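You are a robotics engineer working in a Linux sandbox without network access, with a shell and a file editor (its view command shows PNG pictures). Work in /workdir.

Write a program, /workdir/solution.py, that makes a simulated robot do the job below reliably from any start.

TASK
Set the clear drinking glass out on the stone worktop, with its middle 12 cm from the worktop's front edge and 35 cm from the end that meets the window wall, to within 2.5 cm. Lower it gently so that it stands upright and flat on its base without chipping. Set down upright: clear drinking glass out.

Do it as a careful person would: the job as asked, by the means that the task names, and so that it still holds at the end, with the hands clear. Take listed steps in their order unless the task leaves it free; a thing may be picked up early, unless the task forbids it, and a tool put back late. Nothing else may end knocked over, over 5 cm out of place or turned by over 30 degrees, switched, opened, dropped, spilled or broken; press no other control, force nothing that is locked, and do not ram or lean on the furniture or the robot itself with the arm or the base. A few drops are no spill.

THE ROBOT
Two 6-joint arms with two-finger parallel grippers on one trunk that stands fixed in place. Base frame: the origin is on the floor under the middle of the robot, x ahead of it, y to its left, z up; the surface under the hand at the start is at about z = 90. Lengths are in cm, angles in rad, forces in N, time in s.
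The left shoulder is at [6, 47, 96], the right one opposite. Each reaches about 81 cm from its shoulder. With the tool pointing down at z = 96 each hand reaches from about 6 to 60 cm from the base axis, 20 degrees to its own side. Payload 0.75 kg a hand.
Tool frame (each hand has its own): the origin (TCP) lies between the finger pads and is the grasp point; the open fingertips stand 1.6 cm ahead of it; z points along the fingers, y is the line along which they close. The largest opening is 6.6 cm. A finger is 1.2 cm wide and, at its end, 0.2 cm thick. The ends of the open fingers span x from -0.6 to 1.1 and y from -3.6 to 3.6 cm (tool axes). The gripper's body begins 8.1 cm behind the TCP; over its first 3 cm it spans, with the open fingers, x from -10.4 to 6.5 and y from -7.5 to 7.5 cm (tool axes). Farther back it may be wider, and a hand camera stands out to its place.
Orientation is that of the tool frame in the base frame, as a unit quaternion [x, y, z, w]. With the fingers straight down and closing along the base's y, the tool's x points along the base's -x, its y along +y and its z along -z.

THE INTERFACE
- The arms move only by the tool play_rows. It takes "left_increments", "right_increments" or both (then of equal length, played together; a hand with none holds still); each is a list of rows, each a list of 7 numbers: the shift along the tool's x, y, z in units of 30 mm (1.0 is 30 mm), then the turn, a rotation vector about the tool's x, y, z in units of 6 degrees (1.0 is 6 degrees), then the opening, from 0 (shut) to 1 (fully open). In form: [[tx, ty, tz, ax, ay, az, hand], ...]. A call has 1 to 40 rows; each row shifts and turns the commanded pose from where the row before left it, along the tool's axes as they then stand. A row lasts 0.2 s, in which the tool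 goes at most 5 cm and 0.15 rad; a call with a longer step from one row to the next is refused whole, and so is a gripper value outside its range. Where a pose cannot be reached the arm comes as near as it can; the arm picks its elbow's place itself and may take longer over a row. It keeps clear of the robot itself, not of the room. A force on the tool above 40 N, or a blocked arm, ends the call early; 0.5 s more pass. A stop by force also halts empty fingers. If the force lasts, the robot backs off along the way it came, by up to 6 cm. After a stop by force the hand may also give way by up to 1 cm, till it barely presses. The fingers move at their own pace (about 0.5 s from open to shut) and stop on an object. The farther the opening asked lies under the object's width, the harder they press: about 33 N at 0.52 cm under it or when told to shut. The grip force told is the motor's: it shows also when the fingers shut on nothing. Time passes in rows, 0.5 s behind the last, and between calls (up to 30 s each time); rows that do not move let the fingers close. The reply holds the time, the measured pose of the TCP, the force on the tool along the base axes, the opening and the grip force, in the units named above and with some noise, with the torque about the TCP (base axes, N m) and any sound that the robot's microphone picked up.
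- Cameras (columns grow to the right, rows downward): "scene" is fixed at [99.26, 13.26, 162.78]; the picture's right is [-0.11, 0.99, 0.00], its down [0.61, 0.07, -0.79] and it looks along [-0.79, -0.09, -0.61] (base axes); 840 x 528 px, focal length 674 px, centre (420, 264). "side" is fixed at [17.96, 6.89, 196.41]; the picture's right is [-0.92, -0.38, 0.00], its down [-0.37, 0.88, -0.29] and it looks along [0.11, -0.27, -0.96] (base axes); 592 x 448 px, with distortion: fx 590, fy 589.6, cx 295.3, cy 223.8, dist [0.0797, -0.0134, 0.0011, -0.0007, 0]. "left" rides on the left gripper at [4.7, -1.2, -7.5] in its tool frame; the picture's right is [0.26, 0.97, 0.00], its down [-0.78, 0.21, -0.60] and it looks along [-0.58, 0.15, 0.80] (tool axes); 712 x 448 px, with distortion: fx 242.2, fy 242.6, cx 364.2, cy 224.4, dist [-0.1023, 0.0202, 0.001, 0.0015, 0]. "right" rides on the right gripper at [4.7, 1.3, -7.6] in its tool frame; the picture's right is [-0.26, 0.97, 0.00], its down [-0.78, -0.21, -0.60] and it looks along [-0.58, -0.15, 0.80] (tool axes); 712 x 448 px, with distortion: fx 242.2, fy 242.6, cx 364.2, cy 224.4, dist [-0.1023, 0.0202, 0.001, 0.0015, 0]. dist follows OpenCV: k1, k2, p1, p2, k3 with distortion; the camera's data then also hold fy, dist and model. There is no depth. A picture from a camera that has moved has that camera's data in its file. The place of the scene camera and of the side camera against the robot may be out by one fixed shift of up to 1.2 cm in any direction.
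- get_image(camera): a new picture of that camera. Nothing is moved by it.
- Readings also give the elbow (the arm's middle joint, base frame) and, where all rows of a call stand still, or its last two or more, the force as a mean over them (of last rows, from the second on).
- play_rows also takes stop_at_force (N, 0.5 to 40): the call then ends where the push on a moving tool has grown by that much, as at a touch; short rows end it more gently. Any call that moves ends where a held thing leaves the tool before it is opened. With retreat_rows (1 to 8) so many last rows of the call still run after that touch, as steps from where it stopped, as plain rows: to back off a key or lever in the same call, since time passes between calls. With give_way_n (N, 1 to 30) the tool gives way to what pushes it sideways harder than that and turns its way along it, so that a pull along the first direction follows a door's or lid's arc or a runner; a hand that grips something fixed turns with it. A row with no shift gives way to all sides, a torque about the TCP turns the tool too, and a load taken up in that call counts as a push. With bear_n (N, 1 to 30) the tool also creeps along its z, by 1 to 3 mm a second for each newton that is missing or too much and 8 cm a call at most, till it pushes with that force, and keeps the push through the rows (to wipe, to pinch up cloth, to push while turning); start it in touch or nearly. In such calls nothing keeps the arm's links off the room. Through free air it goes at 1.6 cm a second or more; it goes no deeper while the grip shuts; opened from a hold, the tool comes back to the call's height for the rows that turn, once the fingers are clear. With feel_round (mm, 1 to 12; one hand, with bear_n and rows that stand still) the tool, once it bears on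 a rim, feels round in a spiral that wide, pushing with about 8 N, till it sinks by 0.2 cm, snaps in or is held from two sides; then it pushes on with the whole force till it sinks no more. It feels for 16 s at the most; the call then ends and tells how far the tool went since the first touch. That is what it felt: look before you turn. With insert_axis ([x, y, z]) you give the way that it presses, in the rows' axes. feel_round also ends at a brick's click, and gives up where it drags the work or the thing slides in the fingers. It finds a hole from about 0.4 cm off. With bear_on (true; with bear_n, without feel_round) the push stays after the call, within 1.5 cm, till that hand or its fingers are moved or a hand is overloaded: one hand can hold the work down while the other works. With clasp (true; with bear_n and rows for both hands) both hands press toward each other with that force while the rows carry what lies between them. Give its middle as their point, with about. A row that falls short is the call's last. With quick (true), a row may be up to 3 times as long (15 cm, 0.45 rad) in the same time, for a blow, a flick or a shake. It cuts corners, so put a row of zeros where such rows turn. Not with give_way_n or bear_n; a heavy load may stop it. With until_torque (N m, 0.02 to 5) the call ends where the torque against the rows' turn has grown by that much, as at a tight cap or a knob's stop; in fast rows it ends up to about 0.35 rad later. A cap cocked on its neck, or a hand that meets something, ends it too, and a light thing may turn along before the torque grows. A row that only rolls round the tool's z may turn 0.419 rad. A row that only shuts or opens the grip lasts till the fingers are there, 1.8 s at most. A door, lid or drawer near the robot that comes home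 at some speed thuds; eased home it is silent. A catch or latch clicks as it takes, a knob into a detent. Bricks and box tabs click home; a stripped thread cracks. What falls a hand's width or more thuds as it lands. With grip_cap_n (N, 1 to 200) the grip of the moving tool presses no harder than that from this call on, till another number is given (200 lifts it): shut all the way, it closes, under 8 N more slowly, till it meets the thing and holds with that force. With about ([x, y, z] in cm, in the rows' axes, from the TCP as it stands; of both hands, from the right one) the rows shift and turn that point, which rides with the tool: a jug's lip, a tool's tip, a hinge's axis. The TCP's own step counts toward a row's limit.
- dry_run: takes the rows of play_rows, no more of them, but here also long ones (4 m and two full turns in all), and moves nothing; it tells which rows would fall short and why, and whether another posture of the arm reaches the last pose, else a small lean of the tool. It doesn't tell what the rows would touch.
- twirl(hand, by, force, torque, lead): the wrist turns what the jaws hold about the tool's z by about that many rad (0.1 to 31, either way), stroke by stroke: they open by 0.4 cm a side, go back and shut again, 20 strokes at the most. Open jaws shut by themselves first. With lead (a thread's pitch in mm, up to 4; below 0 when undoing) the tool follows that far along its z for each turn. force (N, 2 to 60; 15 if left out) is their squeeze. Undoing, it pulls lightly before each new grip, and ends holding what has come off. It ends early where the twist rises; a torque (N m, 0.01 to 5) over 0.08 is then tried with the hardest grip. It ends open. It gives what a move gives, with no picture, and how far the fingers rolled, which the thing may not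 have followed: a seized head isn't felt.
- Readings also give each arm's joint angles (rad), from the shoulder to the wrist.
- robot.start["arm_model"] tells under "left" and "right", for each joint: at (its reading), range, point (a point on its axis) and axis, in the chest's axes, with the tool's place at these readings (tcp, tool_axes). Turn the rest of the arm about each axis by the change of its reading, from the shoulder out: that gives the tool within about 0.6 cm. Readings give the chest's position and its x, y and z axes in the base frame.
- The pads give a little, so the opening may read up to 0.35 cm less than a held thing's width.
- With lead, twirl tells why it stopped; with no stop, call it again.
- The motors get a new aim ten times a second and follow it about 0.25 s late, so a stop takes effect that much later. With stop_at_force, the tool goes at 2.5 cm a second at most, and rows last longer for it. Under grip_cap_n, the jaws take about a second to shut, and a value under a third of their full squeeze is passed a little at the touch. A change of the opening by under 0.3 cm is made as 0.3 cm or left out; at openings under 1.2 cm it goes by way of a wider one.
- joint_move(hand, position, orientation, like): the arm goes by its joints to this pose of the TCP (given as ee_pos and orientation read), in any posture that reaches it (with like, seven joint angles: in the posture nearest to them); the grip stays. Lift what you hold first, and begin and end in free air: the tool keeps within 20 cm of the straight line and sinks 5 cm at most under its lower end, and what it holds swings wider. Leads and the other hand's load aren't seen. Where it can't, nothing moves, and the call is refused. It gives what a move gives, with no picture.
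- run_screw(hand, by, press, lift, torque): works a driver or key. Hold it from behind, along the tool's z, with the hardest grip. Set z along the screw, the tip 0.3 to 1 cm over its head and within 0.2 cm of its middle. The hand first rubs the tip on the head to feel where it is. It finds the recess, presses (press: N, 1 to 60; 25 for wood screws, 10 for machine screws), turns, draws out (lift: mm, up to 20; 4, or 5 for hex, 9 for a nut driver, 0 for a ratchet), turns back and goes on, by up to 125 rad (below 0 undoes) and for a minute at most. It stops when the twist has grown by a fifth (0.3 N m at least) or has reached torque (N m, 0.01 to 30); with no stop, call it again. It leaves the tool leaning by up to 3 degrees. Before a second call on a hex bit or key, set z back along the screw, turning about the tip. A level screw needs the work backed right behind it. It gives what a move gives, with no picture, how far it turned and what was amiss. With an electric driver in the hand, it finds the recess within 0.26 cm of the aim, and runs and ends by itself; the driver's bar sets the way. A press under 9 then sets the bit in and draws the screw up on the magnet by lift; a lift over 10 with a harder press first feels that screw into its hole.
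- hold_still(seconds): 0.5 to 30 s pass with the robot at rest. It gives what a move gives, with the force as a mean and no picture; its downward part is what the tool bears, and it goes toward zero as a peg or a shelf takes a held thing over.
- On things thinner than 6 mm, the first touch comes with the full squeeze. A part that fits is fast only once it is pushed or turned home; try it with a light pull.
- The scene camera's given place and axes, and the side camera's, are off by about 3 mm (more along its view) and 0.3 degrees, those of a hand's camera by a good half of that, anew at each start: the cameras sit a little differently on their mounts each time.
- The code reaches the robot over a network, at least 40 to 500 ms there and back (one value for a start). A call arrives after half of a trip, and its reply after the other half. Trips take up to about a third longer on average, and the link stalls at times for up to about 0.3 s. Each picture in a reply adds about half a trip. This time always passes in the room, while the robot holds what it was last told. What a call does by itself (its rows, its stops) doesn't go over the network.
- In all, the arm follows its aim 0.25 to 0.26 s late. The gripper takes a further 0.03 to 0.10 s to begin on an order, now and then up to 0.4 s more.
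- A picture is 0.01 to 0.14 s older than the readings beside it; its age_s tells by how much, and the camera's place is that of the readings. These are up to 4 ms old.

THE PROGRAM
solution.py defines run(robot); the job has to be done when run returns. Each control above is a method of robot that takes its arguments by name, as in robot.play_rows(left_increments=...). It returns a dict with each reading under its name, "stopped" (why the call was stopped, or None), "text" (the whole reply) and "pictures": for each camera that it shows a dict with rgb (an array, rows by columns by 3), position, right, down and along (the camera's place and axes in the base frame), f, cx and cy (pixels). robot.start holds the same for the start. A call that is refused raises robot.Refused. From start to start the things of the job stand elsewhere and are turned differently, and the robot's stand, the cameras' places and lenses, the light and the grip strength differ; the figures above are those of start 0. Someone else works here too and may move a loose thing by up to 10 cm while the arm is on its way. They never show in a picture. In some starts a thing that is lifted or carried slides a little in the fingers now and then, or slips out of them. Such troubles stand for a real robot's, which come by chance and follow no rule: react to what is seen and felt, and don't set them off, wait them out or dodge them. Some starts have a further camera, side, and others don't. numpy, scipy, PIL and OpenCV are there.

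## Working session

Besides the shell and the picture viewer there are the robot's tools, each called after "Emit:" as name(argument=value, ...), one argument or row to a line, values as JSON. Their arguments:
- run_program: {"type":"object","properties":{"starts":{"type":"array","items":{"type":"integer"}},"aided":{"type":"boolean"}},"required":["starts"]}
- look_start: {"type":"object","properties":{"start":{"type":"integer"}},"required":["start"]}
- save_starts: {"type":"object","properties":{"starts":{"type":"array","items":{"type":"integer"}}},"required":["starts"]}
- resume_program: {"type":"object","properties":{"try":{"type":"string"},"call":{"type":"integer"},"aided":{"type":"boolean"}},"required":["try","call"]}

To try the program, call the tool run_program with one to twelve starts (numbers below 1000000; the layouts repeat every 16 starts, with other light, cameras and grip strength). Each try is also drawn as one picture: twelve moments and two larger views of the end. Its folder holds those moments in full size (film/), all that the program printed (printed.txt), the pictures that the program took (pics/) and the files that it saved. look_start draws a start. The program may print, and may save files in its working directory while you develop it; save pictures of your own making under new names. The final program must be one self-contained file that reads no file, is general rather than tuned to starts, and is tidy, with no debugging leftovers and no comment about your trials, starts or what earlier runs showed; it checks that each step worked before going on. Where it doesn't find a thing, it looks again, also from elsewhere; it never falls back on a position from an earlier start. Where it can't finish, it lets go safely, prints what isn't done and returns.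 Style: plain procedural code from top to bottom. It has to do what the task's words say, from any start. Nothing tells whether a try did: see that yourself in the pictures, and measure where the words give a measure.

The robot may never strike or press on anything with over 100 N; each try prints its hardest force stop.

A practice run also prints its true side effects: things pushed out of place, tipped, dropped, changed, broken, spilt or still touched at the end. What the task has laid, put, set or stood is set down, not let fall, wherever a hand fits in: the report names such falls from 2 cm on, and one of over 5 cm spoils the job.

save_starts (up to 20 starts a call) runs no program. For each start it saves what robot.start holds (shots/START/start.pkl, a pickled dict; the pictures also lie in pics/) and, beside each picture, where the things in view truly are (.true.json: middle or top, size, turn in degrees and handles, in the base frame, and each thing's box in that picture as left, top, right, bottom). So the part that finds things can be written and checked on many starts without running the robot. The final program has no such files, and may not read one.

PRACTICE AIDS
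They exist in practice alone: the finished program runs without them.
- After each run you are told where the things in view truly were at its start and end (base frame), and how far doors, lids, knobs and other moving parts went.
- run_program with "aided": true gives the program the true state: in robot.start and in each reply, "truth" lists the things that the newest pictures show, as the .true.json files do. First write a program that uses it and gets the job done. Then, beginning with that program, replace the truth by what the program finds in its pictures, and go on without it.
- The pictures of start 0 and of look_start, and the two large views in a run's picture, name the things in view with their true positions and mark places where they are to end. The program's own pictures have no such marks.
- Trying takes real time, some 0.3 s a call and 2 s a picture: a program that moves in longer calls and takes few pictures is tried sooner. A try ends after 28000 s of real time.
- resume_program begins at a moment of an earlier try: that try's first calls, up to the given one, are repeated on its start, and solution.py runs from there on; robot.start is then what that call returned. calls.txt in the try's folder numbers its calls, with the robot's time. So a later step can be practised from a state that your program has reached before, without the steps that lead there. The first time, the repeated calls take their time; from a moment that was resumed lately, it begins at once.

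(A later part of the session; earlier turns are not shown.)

```bash
cd /workdir && cat -n solution.py | sed -n 1,400p
```

```text
     1	"""Set the clear drinking glass out on the stone worktop.
     2	
     3	The glass is wider than the gripper opens, so it is pinched by its wall. The arm's readings are
     4	some degrees off, so each hand picture is first placed against the speckle of the stone; the
     5	worktop's edges, the glass's lip and the hand are then all measured in that one frame.
     6	Lengths are in cm, angles in rad.
     7	"""
     8	import cv2
     9	import numpy as np
    10	from numpy.lib.stride_tricks import sliding_window_view
    11	from scipy.ndimage import gaussian_filter1d, maximum_filter1d, uniform_filter1d
    12	from scipy.optimize import least_squares
    13	from scipy.spatial.transform import Rotation as Rot
    14	
    15	FROM_FRONT = 12.0       # the glass's middle from the worktop's front edge
    16	FROM_WALL = 35.0        # and from its end at the window wall
    17	TOLERANCE = 2.0         # the task's 2.5 cm, less the error of measuring
    18	NEAR_ENOUGH = 1.3       # a glass measured farther off than this is set again
    19	
    20	TOP_Z = 90.0            # height of the worktop
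    21	LIP_HEIGHT = 9.2        # the glass's lip above its base
    22	LIP_RADIUS = 3.9
    23	BASE_RADIUS = 3.4
    24	CLEAR_LIP = 0.42        # least clarity at which a fitted lip is believed
    25	SAME_GLASS = 0.25       # least likeness at which a followed outline is believed
    26	
    27	GRIP_RADIUS = 3.6       # TCP from the glass's axis while it pinches the wall
    28	MOST_SLIDE = 0.9        # a glass that slid farther in the fingers is set down and taken anew
    29	MOST_TILT = 0.04        # one that hangs more askew is righted before it touches down
    30	STRADDLE = 0.5          # opening with one finger on each side of the wall
    31	CARRY_HEIGHT = 1.7      # the carried glass's base above the worktop
    32	SAFE_HEIGHT = 17.0      # TCP above the worktop for passing over the glass
    33	WRIST_TO_TCP = 20.0
    34	EASY_REACH = 56.5       # from shoulder to wrist, with the elbow still well bent
    35	FAR = 64.0              # a glass farther from the shoulder allows only a shallow pinch
    36	SHOULDER = {"left": np.array([6.0, 47.0, 96.0]), "right": np.array([6.0, -47.0, 96.0])}
    37	
    38	# Places and headings of the right hand for looking at the worktop; the later ones are spares.
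    39	SURVEY_POSES = [((35.0, -42.0, 120.0), 0.0), ((43.0, -32.0, 118.0), 0.0), ((37.0, -20.0, 118.0), 0.6),
    40	                ((38.0, -44.0, 120.0), -0.6), ((28.0, -36.0, 120.0), 0.0), ((46.0, -44.0, 116.0), 0.3)]
    41	SEARCH_SPOTS = [np.array([45.0, y]) for y in (-10.0, -35.0, 5.0, 25.0)]     # looked at if the glass is lost
    42	
    43	AREA = (12.0, 72.0, -90.0, 35.0)    # x and y range of the plan views
    44	PLAN_STEP = 0.15
    45	ACROSS_STEP = 0.02
    46	ACROSS = np.arange(-125, 126) * ACROSS_STEP     # where the picture is read across an outline
    47	SEARCH_SCALES = (0.9, 0.6, 0.35, 0.2, 0.1, 0.05)
    48	UP = np.array([0.0, 0.0, 1.0])
    49	
    50	
    51	# ---------------------------------------------------------------- cameras
    52	
    53	def camera_pose(pic):
    54	    axes = np.array([pic["right"], pic["down"], pic["along"]], float)
    55	    return np.array(pic["position"], float), Rot.from_matrix(axes.T)
    56	
    57	
    58	def read_pose(reply, hand):
    59	    return np.array(reply[hand + "_ee_pos"], float), Rot.from_quat(reply[hand + "_orientation"])
    60	
    61	
    62	def take_view(robot, name, gap=None):
    63	    """A new picture with its camera's pose; for a hand camera also the tool's pose in its axes."""
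    64	    pic = robot.get_image(camera=name)["pictures"][name]
    65	    view = {
    66	        "grey": np.log(np.asarray(pic["rgb"], np.float32).mean(2) + 15),
    67	        "lens": np.array([[pic["f"], 0, pic["cx"]], [0, pic.get("fy", pic["f"]), pic["cy"]], [0, 0, 1]]),
    68	        "dist": np.array(pic.get("dist", np.zeros(5)), float),
    69	        "on_hand": name in SHOULDER,
    70	    }
    71	    view["pos"], view["rot"] = camera_pose(pic)
    72	    if view["on_hand"]:
    73	        eye, axes = camera_pose(robot.start["pictures"][name])
    74	        pos, rot = read_pose(robot.start, name)
    75	        view.update(tool_pos=axes.inv().apply(pos - eye), tool_rot=axes.inv() * rot, gap=gap)
    76	    return view
    77	
    78	
    79	def tool_pose(view):
    80	    return view["pos"] + view["rot"].apply(view["tool_pos"]), view["rot"] * view["tool_rot"]
    81	
    82	
    83	def moved(view, change):
    84	    """The view shifted by change[:3] and turned by change[3:], a hand's about its TCP."""
    85	    turn = Rot.from_rotvec(change[3:])
    86	    pivot = tool_pose(view)[0] if view["on_hand"] else view["pos"]
    87	    return dict(view, pos=pivot + turn.apply(view["pos"] - pivot) + change[:3], rot=turn * view["rot"])
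    88	
    89	
    90	def project(view, points):
    91	    q = (points - view["pos"]) @ view["rot"].as_matrix()
    92	    depth = np.maximum(q[..., 2], 1e-3)
    93	    x, y = np.clip(q[..., 0] / depth, -4, 4), np.clip(q[..., 1] / depth, -4, 4)
    94	    k1, k2, p1, p2, k3 = view["dist"]
    95	    r2 = x * x + y * y
    96	    gain = np.maximum(1 + r2 * (k1 + r2 * (k2 + r2 * k3)), 0.5)
    97	    u = x * gain + 2 * p1 * x * y + p2 * (r2 + 2 * x * x)
    98	    v = y * gain + p1 * (r2 + 2 * y * y) + 2 * p2 * x * y
    99	    return np.stack([u, v], -1) * np.diag(view["lens"])[:2] + view["lens"][:2, 2]
   100	
   101	
   102	def behind_fingers(view, points):
   103	    """Which points the hand's own fingers, two wedges, may hide from its camera."""
   104	    pos, rot = tool_pose(view)
   105	    eye = rot.inv().apply(view["pos"] - pos)
   106	    rays = (points - pos) @ rot.as_matrix() - eye
   107	    hidden = np.zeros(rays.shape[:-1], bool)
   108	    for face in (1.1, 0.3, -0.6):
   109	        share = (eye[0] - face) / np.maximum(-rays[..., 0], 1e-6)
   110	        outward = np.abs(eye[1] + share * rays[..., 1]) - view["gap"] / 2
   111	        ahead = eye[2] + share * rays[..., 2]
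   112	        hidden |= (share < 1) & (outward > -0.2) & (ahead < 1.3 - 0.55 * np.clip(outward, 0, 6))
   113	    return hidden
   114	
   115	
   116	def sample(view, points):
   117	    """The picture's brightness at a 2-D array of points, and which of them are in sight."""
   118	    uv = project(view, points).astype(np.float32)
   119	    seen = (uv > 1).all(-1) & (uv < np.array(view["grey"].shape[::-1]) - 2).all(-1)
   120	    if view["on_hand"]:
   121	        seen &= ~behind_fingers(view, points)
   122	    return cv2.remap(view["grey"], uv, None, cv2.INTER_CUBIC, borderMode=cv2.BORDER_REPLICATE), seen
   123	
   124	
   125	def grid(box, z, step):
   126	    xs, ys = np.arange(box[0], box[1], step), np.arange(box[2], box[3], step)
   127	    return np.stack(np.meshgrid(xs, ys, [z], indexing="ij"), -1)[:, :, 0]
   128	
   129	
   130	def blur(image, sigma):
   131	    return cv2.GaussianBlur(image.astype(np.float32), (0, 0), sigma)
   132	
   133	
   134	# ---------------------------------------------------------------- the stone's speckle
   135	
   136	def speckle(view):
   137	    """Plan view of the stone's speckle with the lighting taken out, and where it is in sight."""
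   138	    plan, seen = sample(view, grid(AREA, TOP_Z, PLAN_STEP))
   139	    fine = blur(plan, 0.8) - blur(plan, 3.5)
   140	    return seen * fine / np.sqrt(blur(fine * fine, 5) + 2e-5), seen
   141	
   142	
   143	def match_speckle(first, second, reach):
   144	    """Pairs of worktop points that show the same speckle in two plan views, or None."""
   145	    half, far = 12, int(reach / PLAN_STEP)
   146	    both = cv2.erode((first[1] & second[1]).astype(np.uint8), np.ones((2 * half + 1,) * 2), borderValue=0)
   147	    stride = max(8, int(np.sqrt(both.sum() / 250)))
   148	    padded = np.pad(second[0], far)
   149	    pairs = []
   150	    for i, j in np.argwhere(both[::stride, ::stride]) * stride:
   151	        patch = first[0][i - half:i + half + 1, j - half:j + half + 1]
   152	        around = padded[i - half:i + half + 2 * far + 1, j - half:j + half + 2 * far + 1]
   153	        fit = cv2.matchTemplate(around, patch, cv2.TM_CCOEFF_NORMED)
   154	        _, best, _, (v, u) = cv2.minMaxLoc(fit)
   155	        if best > 0.5 and 0 < u < 2 * far and 0 < v < 2 * far:
   156	            before, after = np.array([[fit[u - 1, v], fit[u, v - 1]], [fit[u + 1, v], fit[u, v + 1]]])
   157	            du, dv = (after - before) / (4 * best - 2 * after - 2 * before + 1e-6)
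   158	            pairs.append([[i, j], [i + u + du - far, j + v + dv - far]])
   159	    if len(pairs) < 15:
   160	        return None
   161	    pairs = np.array(pairs) * PLAN_STEP + [AREA[0], AREA[2]]
   162	    _, good = cv2.findHomography(pairs[:, 0], pairs[:, 1], cv2.RANSAC, 0.12)
   163	    if good is None or good.sum() < 15:
   164	        return None
   165	    pairs = pairs[good.ravel() > 0]
   166	    return np.concatenate([pairs, np.full((len(pairs), 2, 1), TOP_Z)], -1)
   167	
   168	
   169	def pose_spread(view):
   170	    """How far a camera's given pose may be out: shift, then turn."""
   171	    return np.repeat([0.5, 0.06] if view["on_hand"] else [0.7, 0.005], 3)
   172	
   173	
   174	def link_errors(scaled, views, matched, links):
   175	    """Pixels by which matched speckle disagrees, and the corrections in units of their spread."""
   176	    new = [moved(v, c * pose_spread(v)) for v, c in zip(views, scaled.reshape(-1, 6))]
   177	    errors = [scaled]
   178	    for i, j, pairs in links:
   179	        rays = (new[i]["rot"] * matched[i]["rot"].inv()).apply(pairs[:, 0] - matched[i]["pos"])
   180	        ground = new[i]["pos"] + rays * (TOP_Z - new[i]["pos"][2]) / rays[:, 2:]
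   181	        errors.append((project(new[j], ground) - project(matched[j], pairs[:, 1])).ravel())
   182	    return np.concatenate(errors)
   183	
   184	
   185	def align_views(views):
   186	    """The views that share speckle with another, with their poses corrected so that it agrees."""
   187	    scaled, now, links = np.zeros(6 * len(views)), views, []
   188	    for reach in (7.0, 4.0, 1.0):
   189	        plans = [speckle(v) for v in now]
   190	        links = [(i, j, match_speckle(plans[i], plans[j], reach)) for j in range(len(now)) for i in range(j)]
   191	        links = [link for link in links if link[2] is not None]
   192	        scaled = least_squares(link_errors, scaled, args=(views, now, links)).x
   193	        now = [moved(v, c * pose_spread(v)) for v, c in zip(views, scaled.reshape(-1, 6))]
   194	    return [now[k] for k in sorted({k for link in links for k in link[:2]})]
   195	
   196	
   197	def add_to_map(stone, view):
   198	    """Lay a placed view's speckle into the map of the stone, weighted by how sharply it sees it."""
   199	    plan, seen = speckle(view)
   200	    distance = np.linalg.norm(grid(AREA, TOP_Z, PLAN_STEP) - view["pos"], axis=-1)
   201	    pixels_per_cm = view["lens"][0, 0] * (view["pos"][2] - TOP_Z) / distance ** 2
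   202	    weight = seen * np.minimum(pixels_per_cm, 7.0) ** 2
   203	    stone["sum"] = stone["sum"] + weight * plan
   204	    stone["weight"] = stone["weight"] + weight
   205	
   206	
   207	def map_errors(change, view, pixels, points):
   208	    return np.concatenate([change / pose_spread(view), (project(moved(view, change), points) - pixels).ravel()])
   209	
   210	
   211	def place_view(stone, view, guess):
   212	    """The correction of a view's pose that fits it to the map; where none does, the first guess."""
   213	    known = (stone["sum"] / np.maximum(stone["weight"], 1e-6)).astype(np.float32), stone["weight"] > 0
   214	    change = guess
   215	    for reach in (5.0, 0.8):
   216	        now = moved(view, change)
   217	        pairs = match_speckle(speckle(now), known, reach)
   218	        if pairs is None:
   219	            return guess
   220	        change = least_squares(map_errors, change, x_scale=pose_spread(view), loss="soft_l1",
   221	                               args=(view, project(now, pairs[:, 0]), pairs[:, 1])).x
   222	    return change if np.abs(change / pose_spread(view)).max() < 5 else guess
   223	
   224	
   225	# ---------------------------------------------------------------- the worktop's edges
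   226	
   227	def line_means(values, weight, bins):
   228	    """Mean of a plan's values along parallel lines, and each line's length in sight."""
   229	    count = gaussian_filter1d(np.bincount(bins.ravel(), weight.ravel()), 1)
   230	    total = gaussian_filter1d(np.bincount(bins.ravel(), (values * weight).ravel()), 1)
   231	    return total / np.maximum(count, 1), count * PLAN_STEP
   232	
   233	
   234	def find_edge(views, headings, region):
   235	    """The straight line at which the stone begins, as (normal into the stone, offset), or None.
   236	
   237	    On the stone the views agree in their speckle; on what lies below or above its plane they don't.
   238	    """
   239	    xy = grid(AREA, TOP_Z, PLAN_STEP)[..., :2]
   240	    cos, sin = np.cos(np.mean(headings)), np.sin(np.mean(headings))
   241	    grains, sights, step, step_count = [], [], 0, 0
   242	    for view in views:
   243	        plan, seen = sample(view, grid(AREA, TOP_Z, PLAN_STEP))
   244	        by_x, by_y = np.gradient(blur(plan, 1.3))
   245	        along, across = cos * by_y - sin * by_x, cos * by_x + sin * by_y
   246	        along = along - blur(along, 4)
   247	        grains.append(seen * along / np.sqrt(blur(along * along, 3) + 1e-6))
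   248	        sights.append(seen & region)
   249	        if view["on_hand"]:
   250	            step, step_count = step + sights[-1] * np.minimum(np.abs(across), 0.1), step_count + sights[-1]
   251	    pairs = [(grains[i] * grains[j], sights[i] & sights[j]) for j in range(len(views)) for i in range(j)]
   252	    band = int(3.0 / PLAN_STEP)
   253	    best, best_score = None, 0.0
   254	    for heading in headings:
   255	        normal = np.array([np.cos(heading), np.sin(heading)])
   256	        offsets = xy @ normal
   257	        bins = np.round((offsets - offsets.min()) / PLAN_STEP).astype(int)
   258	        profiles = [line_means(product, both, bins) for product, both in pairs]
   259	        agreement = np.max([np.where(length > 8, mean, -1) for mean, length in profiles], axis=0)
   260	        covered = uniform_filter1d(1.0 * (agreement > -1), 2 * band + 5, mode="constant") > 0.99
   261	        smooth = uniform_filter1d(np.clip(agreement, 0, 0.6), band)
   262	        contrast = np.roll(smooth, -band // 2 - 2) - np.roll(smooth, band // 2 + 2)
   263	        sharpness, length = line_means(step / np.maximum(step_count, 1), step_count > 0, bins)
   264	        score = np.where(covered & (contrast > 0.2) & (length > 8), contrast * sharpness, 0)
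   265	        if score.max() > best_score:
   266	            best, best_score = (normal, offsets.min() + score.argmax() * PLAN_STEP), score.max()
   267	    return best
   268	
   269	
   270	def find_goal(views):
   271	    """Where the glass is to stand, from the front edge and the end at the wall on the right."""
   272	    if len(views) < 2 or not any(v["on_hand"] for v in views):
   273	        return None
   274	    xy = grid(AREA, TOP_Z, PLAN_STEP)[..., :2]
   275	    front = find_edge(views, np.radians(np.arange(-10, 10.1, 0.5)), np.ones(xy.shape[:2], bool))
   276	    if front is None:
   277	        return None
   278	    depth = xy @ front[0] - front[1]
   279	    end = find_edge(views, [np.arctan2(front[0][1], front[0][0]) + np.pi / 2], (depth > 1) & (depth < 26))
   280	    if end is None:
   281	        return None
   282	    return np.linalg.solve([front[0], end[0]], [front[1] + FROM_FRONT, end[1] + FROM_WALL])
   283	
   284	
   285	# ---------------------------------------------------------------- the glass
   286	
   287	def thin_line(middle, one_side, other_side):
   288	    """How clearly a spot is a thin line between its two sides, dark or glinting, from 0 to 1."""
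   289	    dark, glint = np.minimum(one_side, other_side) - middle, middle - np.maximum(one_side, other_side)
   290	    return np.tanh(np.maximum(np.maximum(dark, glint / 2), 0) / 0.12)
   291	
   292	
   293	def shifted(plan, offset):
   294	    """A plan's values at an offset (x, y) from each of its spots."""
   295	    size = plan.shape[::-1]
   296	    return cv2.getRectSubPix(plan, size, (np.array(size) - 1) / 2 + offset[::-1] / PLAN_STEP)
   297	
   298	
   299	def lip_votes(view):
   300	    """For each spot of the plan, how well the lip of a glass standing there shows in the view."""
   301	    plan, seen = sample(view, grid(AREA, TOP_Z + LIP_HEIGHT, PLAN_STEP))
   302	    plan = blur(plan, 0.5)
   303	    normals = [np.array([np.cos(angle), np.sin(angle)]) for angle in np.radians(np.arange(0, 180, 5))]
   304	    lines = []
   305	    for normal in normals:
   306	        along = 0.25 * normal[::-1] * [1, -1]
   307	        even = (plan + shifted(plan, along) + shifted(plan, -along)) / 3
   308	        lines.append(seen * thin_line(even, shifted(even, 0.3 * normal), shifted(even, -0.3 * normal)))
   309	    # Lines that run round a spot vote for it, lines that cross the ring against it.
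   310	    return np.mean([shifted(lines[k] - lines[k - len(lines) // 2], side * LIP_RADIUS * normal)
   311	                    for k, normal in enumerate(normals) for side in (-1, 1)], axis=0)
   312	
   313	
   314	def glass_candidates(views):
   315	    """The likeliest middles of the lip of a standing glass, best first."""
   316	    votes = sum(blur(cv2.dilate(np.maximum(lip_votes(v) - 0.15, 0), np.ones((3, 3))), 1) for v in views)
   317	    points = grid(AREA, TOP_Z + LIP_HEIGHT, PLAN_STEP)
   318	    found = []
   319	    while len(found) < 3 and votes.max() > 0.04:
   320	        found.append(points[np.unravel_index(votes.argmax(), votes.shape)])
   321	        votes[np.linalg.norm(points - found[-1], axis=-1) < LIP_RADIUS] = 0
   322	    return found
   323	
   324	
   325	def outline(view, lip, axis):
   326	    """Points and directions along the glass's lip, its base and its two sides as the view sees it."""
   327	    eye = view["pos"] - lip
   328	    toward = eye - (eye @ axis) * axis
   329	    away = np.linalg.norm(toward)
   330	    basis = np.array([toward, np.cross(axis, toward)]) / away
   331	    angles = np.linspace(-np.pi, np.pi, 240, endpoint=False)
   332	    spokes = np.column_stack([np.cos(angles), np.sin(angles)]) @ basis
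   333	    base = lip - LIP_HEIGHT * axis
   334	    curves = [(lip + LIP_RADIUS * spokes, np.cross(axis, spokes)),
   335	              (base + BASE_RADIUS * spokes, np.cross(axis, spokes))]
   336	    graze = min((LIP_RADIUS + (eye @ axis) * (LIP_RADIUS - BASE_RADIUS) / LIP_HEIGHT) / away, 0.95)
   337	    for side in (-1, 1):
   338	        spoke = np.array([graze, side * np.sqrt(1 - graze ** 2)]) @ basis
   339	        line = np.linspace(lip + LIP_RADIUS * spoke, base + BASE_RADIUS * spoke, 120)
   340	        curves.append((line, np.gradient(line, axis=0)))
   341	    return curves
   342	
   343	
   344	def cross_sections(view, lip, curve, smoothing):
   345	    """Brightness across a curve, what of it is in sight, and how a shift and turn about lip move it."""
   346	    points, directions = curve
   347	    across = np.cross(directions, view["pos"] - points)
   348	    across /= np.linalg.norm(across, axis=1, keepdims=True)
   349	    strip, seen = sample(view, points[:, None] + ACROSS[:, None] * across[:, None])
   350	    strip = gaussian_filter1d(strip, smoothing, axis=0)
   351	    return strip[::2], seen[::2], np.hstack([across, np.cross(points - lip, across)])[::2]
   352	
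   353	
   354	def best_step(scores, effect, spread, so_far, scale):
   355	    """The shift and turn, of about scale times spread, that lays the curves on their best scores."""
   356	    slack = 1 + 2 * int(4 * scale)
   357	    scores = uniform_filter1d(maximum_filter1d(scores, slack, axis=1), slack, axis=1)
   358	    steps = np.random.default_rng(int(100 * scale)).normal(size=(5000, 6)) * scale * spread
   359	    steps[0] = 0
   360	    places = np.clip(np.rint((steps @ effect.T - ACROSS[0]) / ACROSS_STEP).astype(int), 0, len(ACROSS) - 1)
   361	    unlikely = 0.5 * (((so_far + steps) / np.maximum(spread, 1e-9)) ** 2).sum(1)
   362	    return steps[np.argmax(scores[np.arange(len(scores)), places].sum(1) - unlikely)]
   363	
   364	
   365	def fit_lip(view, lip):
   366	    """Fit a level ring to a hand picture. Gives its middle and how clearly it stands out, up to 1."""
   367	    spread, total = np.array([0.4, 0.4, 0.15, 0, 0, 0]), np.zeros(6)
   368	    side, middle = round(0.22 / ACROSS_STEP), len(ACROSS) // 2
   369	    for scale in SEARCH_SCALES:
   370	        strip, seen, effect = cross_sections(view, lip, outline(view, lip + total[:3], UP)[0], 4)
   371	        strip = gaussian_filter1d(strip, 0.05 / ACROSS_STEP, axis=1)
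   372	        line = seen * thin_line(strip, np.roll(strip, side, 1), np.roll(strip, -side, 1))
   373	        total += best_step(line, effect, spread, total, scale)
   374	    line = maximum_filter1d(line, 7, axis=1)
   375	    beside = line[:, np.abs(np.abs(ACROSS) - 0.8) < 0.35].mean(1)
   376	    clarity = (line[:, middle] - beside).sum() / max(seen[:, middle].sum(), 0.75 * len(line))
   377	    return lip + total[:3], clarity
   378	
   379	
   380	def standing_glass(view, guesses):
   381	    """The lip's middle at the first guess where a hand picture shows the glass standing, or None."""
   382	    for guess in guesses:
   383	        lip, clarity = fit_lip(view, guess)
   384	        if clarity > CLEAR_LIP and abs(lip[2] - TOP_Z - LIP_HEIGHT) < 0.8:
   385	            return lip
   386	    return None
   387	
   388	
   389	def outline_edges(view, lip, axis):
   390	    """Edge strength across the whole outline, which holds whether it glints or looks dark."""
   391	    parts = [cross_sections(view, lip, curve, 4) for curve in outline(view, lip, axis)]
   392	    strip, seen, effect = (np.vstack(part) for part in zip(*parts))
   393	    slope = gaussian_filter1d(strip, 2, axis=1, order=1) / ACROSS_STEP
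   394	    return np.tanh(np.abs(slope) / 2.5), seen, effect
   395	
   396	
   397	def follow_glass(before, view, lip, axis):
   398	    """Fit the glass's outline, as it looked before (a view, lip and axis), to a view, from a guess.
   399	
   400	    Gives the lip's middle, the glass's axis and how alike the two outlines look, up to 1.
```

```bash
cd /workdir && cat -n solution.py | sed -n 400,770p
```

```text
   400	    Gives the lip's middle, the glass's axis and how alike the two outlines look, up to 1.
   401	    """
   402	    near = np.abs(ACROSS) < 0.45
   403	    pattern, known, _ = outline_edges(*before)
   404	    pattern = (pattern[:, near] - pattern[:, near].mean(1, keepdims=True)) * known[:, near].all(1, keepdims=True)
   405	    half = near.sum() // 2
   406	    spread, total = np.repeat([0.4, 0.05], 3), np.zeros(6)
   407	    for scale in (1.0,) + SEARCH_SCALES:
   408	        edges, seen, effect = outline_edges(view, lip, axis)
   409	        windows = sliding_window_view(np.pad(edges, ((0, 0), (half, half)), "edge"), 2 * half + 1, axis=1)
   410	        step = best_step(np.einsum("ijk,ik->ij", windows, pattern) * seen, effect, spread, total, scale)
   411	        lip, axis, total = lip + step[:3], Rot.from_rotvec(step[3:]).apply(axis), total + step
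   412	    used = (known & seen)[:, near].all(1)
   413	    found = edges[used][:, near] - edges[used][:, near].mean(1, keepdims=True)
   414	    likeness = (found * pattern[used]).sum() / (np.linalg.norm(found) * np.linalg.norm(pattern[used]) + 1e-9)
   415	    return lip, axis, likeness
   416	
   417	
   418	# ---------------------------------------------------------------- the arms
   419	
   420	def new_arm(reply, hand):
   421	    """What is known of an arm: its last readings, what it was last told and the readings' error."""
   422	    return {"hand": hand, "read": read_pose(reply, hand), "gap": reply[hand + "_finger_gap"],
   423	            "borne": 0.0, "aim": read_pose(reply, hand), "opening": 1.0, "change": np.zeros(6)}
   424	
   425	
   426	def true_pose(arm):
   427	    pos, rot = arm["read"]
   428	    return pos + arm["change"][:3], Rot.from_rotvec(arm["change"][3:]) * rot
   429	
   430	
   431	def holds_wall(arm):
   432	    return arm["opening"] == 0 and 0.1 < arm["gap"] < 1.2
   433	
   434	
   435	def play(robot, arm, pos, rot, speed, opening=None):
   436	    """Ease the commanded pose to a new one at about speed cm/s. Tells whether it ran through."""
   437	    hand, (start_pos, start_rot) = arm["hand"], arm["aim"]
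   438	    opening = arm["opening"] if opening is None else opening
   439	    shift, turn = pos - start_pos, (start_rot.inv() * rot).as_rotvec()
   440	    count = max(np.linalg.norm(shift) / (0.2 * speed), np.linalg.norm(turn) / 0.08)
   441	    shares = (1 - np.cos(np.linspace(0, np.pi, int(np.clip(np.ceil(count), 3, 39)) + 1))) / 2
   442	    rows = []
   443	    for done, then in zip(shares, shares[1:]):
   444	        step = (start_rot * Rot.from_rotvec(done * turn)).inv().apply(shift) * (then - done)
   445	        rows.append(np.r_[step / 3, np.degrees(turn) * (then - done) / 6, opening].tolist())
   446	    rows.append([0.0] * 6 + [opening])
   447	    try:
   448	        reply = robot.play_rows(**{hand + "_increments": rows})
   449	    except robot.Refused:
   450	        return False
   451	    through = not reply["stopped"] and "out of reach" not in reply["text"]
   452	    (old_pos, old_rot), (new_pos, new_rot) = arm["read"], read_pose(reply, hand)
   453	    if not through:
   454	        pos, rot = start_pos + new_pos - old_pos, new_rot * old_rot.inv() * start_rot
   455	    arm.update(aim=(pos, rot), opening=opening, read=(new_pos, new_rot),
   456	               gap=reply[hand + "_finger_gap"], borne=reply[hand + "_ft_force"][2])
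   457	    return through
   458	
   459	
   460	def move_to(robot, arm, pos, rot, speed, opening=None):
   461	    """Command a true pose, allowing for the readings' error."""
   462	    change = arm["change"]
   463	    return play(robot, arm, pos - change[:3], Rot.from_rotvec(-change[3:]) * rot, speed, opening)
   464	
   465	
   466	def steer_to(robot, arm, pos, rot, speed):
   467	    """Command just what is missing to a true pose, which allows for the soft joints' lag too."""
   468	    at_pos, at_rot = true_pose(arm)
   469	    return play(robot, arm, arm["aim"][0] + pos - at_pos, rot * at_rot.inv() * arm["aim"][1], speed)
   470	
   471	
   472	def set_opening(robot, arm, opening):
   473	    return play(robot, arm, *arm["aim"], 1.0, opening)
   474	
   475	
   476	def bearing(hand, point):
   477	    """Level distance and heading of a point from a shoulder."""
   478	    x, y = point[:2] - SHOULDER[hand][:2]
   479	    return np.hypot(x, y), np.arctan2(y, x)
   480	
   481	
   482	def level(heading):
   483	    return np.array([np.cos(heading), np.sin(heading), 0.0])
   484	
   485	
   486	def pointing(heading, pitch):
   487	    """The tool pointing down, pitched outward along a heading, and closing across it."""
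   488	    return Rot.from_euler("ZY", [heading, -pitch]) * Rot.from_quat([0, 1, 0, 0])
   489	
   490	
   491	def raised(hand, pos, rot, height):
   492	    """A pose swung up about the shoulder: it needs no more reach, and only one joint moves."""
   493	    distance, heading = bearing(hand, pos)
   494	    swing = Rot.from_rotvec(np.cross(level(heading), UP) * height / distance)
   495	    return SHOULDER[hand] + swing.apply(pos - SHOULDER[hand]), swing * rot
   496	
   497	
   498	def raise_to(robot, arm, z, speed):
   499	    """Swing the hand up till the TCP is at least about this high. Tells whether it is."""
   500	    for _ in range(6):
   501	        missing = z - true_pose(arm)[0][2]
   502	        if missing < 0.3:
   503	            break
   504	        play(robot, arm, *raised(arm["hand"], *arm["aim"], missing), speed)
   505	    return z - true_pose(arm)[0][2] < 0.7
   506	
   507	
   508	def travel(robot, arm, pos, rot, opening):
   509	    """Go to a pose high over the worktop; a move that was stopped is tried once more, slowly."""
   510	    return any(move_to(robot, arm, pos, rot, speed, opening) for speed in (14.0, 6.0))
   511	
   512	
   513	def make_way(robot, arm):
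   514	    """Take a hand that is between the shoulders up and aside, to ahead of its own shoulder."""
   515	    if abs(true_pose(arm)[0][1]) < 38 and raise_to(robot, arm, TOP_Z + SAFE_HEIGHT, 6.0):
   516	        travel(robot, arm, SHOULDER[arm["hand"]] * [1, 0.88, 1] + [30, 0, 20], pointing(0.0, 0.2), 1.0)
   517	
   518	
   519	def look(robot, arm, stone):
   520	    """A new hand picture. Placing it on the map renews the readings' error; else the last one holds."""
   521	    view = take_view(robot, arm["hand"], arm["gap"])
   522	    arm["read"] = tool_pose(view)
   523	    arm["change"] = place_view(stone, view, arm["change"])
   524	    return moved(view, arm["change"])
   525	
   526	
   527	# ---------------------------------------------------------------- the steps
   528	
   529	def fixed_views(robot):
   530	    return [take_view(robot, name) for name in robot.start["pictures"] if name not in SHOULDER]
   531	
   532	
   533	def survey(robot, arm):
   534	    """Look the worktop over till its edges are found. Gives the goal and the placed views."""
   535	    views = []
   536	    for number, (pos, heading) in enumerate(SURVEY_POSES):
   537	        travel(robot, arm, np.array(pos), pointing(heading, 0.0), 1.0)
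   538	        if number == 0:
   539	            views += fixed_views(robot)
   540	        views.append(take_view(robot, arm["hand"], arm["gap"]))
   541	        if number >= 2:
   542	            placed = align_views(views)
   543	            goal = find_goal(placed)
   544	            if goal is not None:
   545	                return goal, placed
   546	    return None, []
   547	
   548	
   549	def choose_arm(robot, arms, point):
   550	    """The arm to work at a point, the right one where it can; the other is taken out of its way."""
   551	    distance = {hand: bearing(hand, point)[0] for hand in arms}
   552	    hand, other = ("left", "right") if distance["right"] > max(FAR, distance["left"]) else ("right", "left")
   553	    make_way(robot, arms[other])
   554	    return arms[hand]
   555	
   556	
   557	def look_at(robot, arms, stone, point):
   558	    """A hand picture of a point's surroundings, from a safe height."""
   559	    arm = choose_arm(robot, arms, point)
   560	    distance, heading = bearing(arm["hand"], point)
   561	    heading = np.clip(heading, *((0.1, 1.3) if arm["hand"] == "right" else (-1.3, -0.1)))
   562	    pos = SHOULDER[arm["hand"]] + np.clip(distance - 6, 28, 50) * level(heading) + 18 * UP
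   563	    travel(robot, arm, pos, pointing(heading, 0.35), 1.0)
   564	    return look(robot, arm, stone)
   565	
   566	
   567	def look_round(robot, arm, stone):
   568	    """New pictures of the fixed cameras and of one hand, placed on the map."""
   569	    from_afar = [moved(view, place_view(stone, view, np.zeros(6))) for view in fixed_views(robot)]
   570	    return from_afar + [look(robot, arm, stone)]
   571	
   572	
   573	def find_glass(robot, arms, stone, views):
   574	    """The middle of the standing glass's lip, from these views or else from closer ones; or None."""
   575	    points = glass_candidates(views)
   576	    lip = standing_glass(views[-1], points[:1])
   577	    for point in points + SEARCH_SPOTS:
   578	        if lip is not None:
   579	            break
   580	        view = look_at(robot, arms, stone, point)
   581	        lip = standing_glass(view, glass_candidates([view]))
   582	    return lip
   583	
   584	
   585	def approach_poses(hand, lip):
   586	    """A high hover, a low hover and the pose that pinches the wall on the robot's inner side.
   587	
   588	    The tool is pitched outward as far as the reach needs. The more it is, the shallower is the
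   589	    pinch, so that the inner finger's knuckle stays off the lip.
   590	    """
   591	    side = 1 if hand == "right" else -1
   592	    distance, heading = bearing(hand, lip)
   593	    heading += side * np.arcsin(GRIP_RADIUS / distance)
   594	    pitches = np.radians(np.arange(15, 43))
   595	    reach = np.hypot(distance - WRIST_TO_TCP * np.sin(pitches),
   596	                     lip[2] - 1.5 - SHOULDER[hand][2] + WRIST_TO_TCP * np.cos(pitches))
   597	    pitch = pitches[np.argmax(reach <= max(EASY_REACH, reach[-1]))]
   598	    depth = np.interp(pitch, pitches[[0, -1]], [2.0, 0.5])
   599	    pos = lip - depth * UP + side * GRIP_RADIUS * level(heading + np.pi / 2) + 0.4 * level(heading)
   600	    rot = pointing(heading, pitch)
   601	    high = pos + (depth + 9.5) * UP - 4.0 * level(heading)
   602	    return [(high, rot), raised(hand, pos, rot, depth + 3.5), (pos, rot)]
   603	
   604	
   605	def hover(robot, arm, stone, lip):
   606	    """Come down to just above the glass's wall, looking at the glass anew at each height.
   607	
   608	    Gives the lip's middle, or None where the glass is no longer there or the hand didn't arrive.
   609	    """
   610	    for stage, allowed in ((0, 2.5), (1, 1.0)):
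   611	        pos, rot = approach_poses(arm["hand"], lip)[stage]
   612	        through = move_to(robot, arm, pos, rot, 6.0) if stage else travel(robot, arm, pos, rot, STRADDLE)
   613	        view = look(robot, arm, stone)
   614	        seen = standing_glass(view, [lip])
   615	        if not through or seen is None or np.linalg.norm((seen - lip)[:2]) > allowed:
   616	            return None
   617	        if stage == 0:
   618	            add_to_map(stone, view)
   619	        lip = seen
   620	    return lip if np.linalg.norm((pos - true_pose(arm)[0])[:2]) < 1.2 else None
   621	
   622	
   623	def pinch(robot, arm, stone, lip):
   624	    """Lower one finger into the glass and one outside it, and shut them on its wall.
   625	
   626	    Gives the hold (the standing lip's height, the TCP's depth under it, the last sight) or None.
   627	    """
   628	    pos, rot = approach_poses(arm["hand"], lip)[2]
   629	    through = steer_to(robot, arm, pos, rot, 4.0)
   630	    view = look(robot, arm, stone)
   631	    missing, closing = pos - true_pose(arm)[0], rot.apply([0, 1, 0])
   632	    if not through or np.linalg.norm(missing) > 1.5:
   633	        return None
   634	    if abs(missing @ closing) > 0.3:
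   635	        play(robot, arm, arm["aim"][0] + (missing @ closing) * closing, arm["aim"][1], 2.0)
   636	    set_opening(robot, arm, 0.0)
   637	    if not holds_wall(arm):
   638	        return None
   639	    return {"rest": lip[2], "depth": lip[2] - true_pose(arm)[0][2], "seen": (view, lip, UP)}
   640	
   641	
   642	def watch(robot, arm, stone, hold):
   643	    """Look at the held glass. Gives its lip's middle, its axis and whether it is seen well held."""
   644	    view = look(robot, arm, stone)
   645	    before, lip, axis = hold["seen"]
   646	    (old_pos, old_rot), (pos, rot) = tool_pose(before), true_pose(arm)
   647	    turn = rot * old_rot.inv()
   648	    lip, axis = pos + turn.apply(lip - old_pos), turn.apply(axis)
   649	    seen, seen_axis, likeness = follow_glass(hold["seen"], view, lip, axis)
   650	    if likeness < SAME_GLASS:
   651	        return lip, axis, False
   652	    hold["seen"] = view, seen, seen_axis
   653	    return seen, seen_axis, hold["depth"] - (seen - pos) @ seen_axis < MOST_SLIDE
   654	
   655	
   656	def clearance(hold, lip, axis):
   657	    """Height of the lowest point of the glass's base above the worktop."""
   658	    return lip[2] - hold["rest"] + LIP_HEIGHT * (1 - axis[2]) - BASE_RADIUS * np.hypot(axis[0], axis[1])
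   659	
   660	
   661	def sag(arm):
   662	    """How far the hand hangs under where it was told to be."""
   663	    return arm["aim"][0][2] - arm["read"][0][2]
   664	
   665	
   666	def steer_glass(robot, arm, lip, axis, target, speed):
   667	    """Take the held glass's lip to a target and set the glass upright on the way."""
   668	    (reach, heading), (new_reach, new_heading) = bearing(arm["hand"], lip), bearing(arm["hand"], target)
   669	    turn = Rot.from_rotvec((new_heading - heading) * UP) * Rot.from_rotvec(np.cross(axis, UP))
   670	    less_sag = max(sag(arm), 0) * (1 - min(new_reach / reach, 1) ** 2.5)
   671	    pos, rot = true_pose(arm)
   672	    return steer_to(robot, arm, target + turn.apply(pos - lip) - less_sag * UP, turn * rot, speed)
   673	
   674	
   675	def carry(robot, arm, stone, hold, place):
   676	    """Lift the glass a little and carry it to over a place. Ends early, with False, if the hold fails."""
   677	    raise_to(robot, arm, true_pose(arm)[0][2] + CARRY_HEIGHT, 3.0)
   678	    for _ in range(10):
   679	        lip, axis, firm = watch(robot, arm, stone, hold)
   680	        height, way = clearance(hold, lip, axis), place - lip[:2]
   681	        length = np.linalg.norm(way)
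   682	        if not (firm and holds_wall(arm)):
   683	            break
   684	        if length < 0.7:
   685	            return True
   686	        if height < 0.6:
   687	            raise_to(robot, arm, true_pose(arm)[0][2] + CARRY_HEIGHT - height, 3.0)
   688	        else:
   689	            target = np.r_[lip[:2] + way / np.ceil(length / 13), hold["rest"] + CARRY_HEIGHT]
   690	            steer_glass(robot, arm, lip, axis, target, np.clip(length / 1.5, 1.0, 5.0))
   691	    return False
   692	
   693	
   694	def set_down(robot, arm, stone, hold):
   695	    """Lower the glass in small, slow steps till the worktop bears it. Tells whether it does."""
   696	    last_z = np.inf
   697	    for count in range(25):
   698	        if not holds_wall(arm):
   699	            break
   700	        lip, axis, _ = watch(robot, arm, stone, hold)
   701	        height, z = clearance(hold, lip, axis), true_pose(arm)[0][2]
   702	        # The joints' friction feels like a touch too: the higher the glass looks, the more is asked.
   703	        if last_z - z < 0.1 and arm["borne"] > np.interp(height, [0.1, 1.0], [8.0, 16.0]):
   704	            return True
   705	        last_z = z
   706	        step = np.clip(max(height, sag(arm)), 0.2, 0.8)
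   707	        if count < 2 and (height > 1.0 or np.hypot(axis[0], axis[1]) > MOST_TILT):
   708	            steer_glass(robot, arm, lip, axis, np.r_[lip[:2], max(lip[2] - step, hold["rest"] + 0.6)], 1.0)
   709	        else:
   710	            play(robot, arm, arm["aim"][0] - step * UP, arm["aim"][1], 0.6)
   711	    return False
   712	
   713	
   714	def withdraw(robot, arm):
   715	    """Open the fingers and draw them up out of the glass. Tells whether they are clear."""
   716	    for _ in range(3):
   717	        if arm["gap"] < 2.0:
   718	            set_opening(robot, arm, STRADDLE)
   719	    return arm["gap"] > 2.0 and raise_to(robot, arm, TOP_Z + SAFE_HEIGHT, 6.0)
   720	
   721	
   722	def run(robot):
   723	    arms = {hand: new_arm(robot.start, hand) for hand in SHOULDER}
   724	    for arm in arms.values():
   725	        make_way(robot, arm)
   726	    goal, views = survey(robot, arms["right"])
   727	    if goal is None:
   728	        print("Not done: the worktop's front edge and its end at the wall were not found.")
   729	        return
   730	    stone = {"sum": 0.0, "weight": 0.0}
   731	    for view in views:
   732	        add_to_map(stone, view)
   733	
   734	    lip = find_glass(robot, arms, stone, views)
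   735	    for _ in range(12):
   736	        if lip is None or np.linalg.norm(lip[:2] - goal) < NEAR_ENOUGH:
   737	            break
   738	        arm = choose_arm(robot, arms, lip)
   739	        # The left hand cannot reach the goal: it sets the glass down midway between the arms.
   740	        place = goal if arm["hand"] == "right" else np.array([goal[0] - 3.0, 0.0])
   741	        lip = hover(robot, arm, stone, lip)
   742	        hold = None if lip is None else pinch(robot, arm, stone, lip)
   743	        arrived = hold is not None and carry(robot, arm, stone, hold, place)
   744	        if hold is not None and not set_down(robot, arm, stone, hold):
   745	            print("The glass was not felt to touch down; it may have slipped from the fingers.")
   746	        if not withdraw(robot, arm):
   747	            print("Not done: the hand could not be drawn clear of the glass.")
   748	            return
   749	        if arrived:
   750	            make_way(robot, arm)
   751	        lip = find_glass(robot, arms, stone, look_round(robot, arm, stone))
   752	
   753	    for arm in arms.values():
   754	        make_way(robot, arm)
   755	    if lip is None:
   756	        print("Not done: no upright glass was found on the worktop.")
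   757	        return
   758	    off = np.linalg.norm(lip[:2] - goal)
   759	    verdict = "Done" if off < TOLERANCE else "Not done"
   760	    print(f"{verdict}: the glass stands upright, {off:.1f} cm from its place.")
   761	
```

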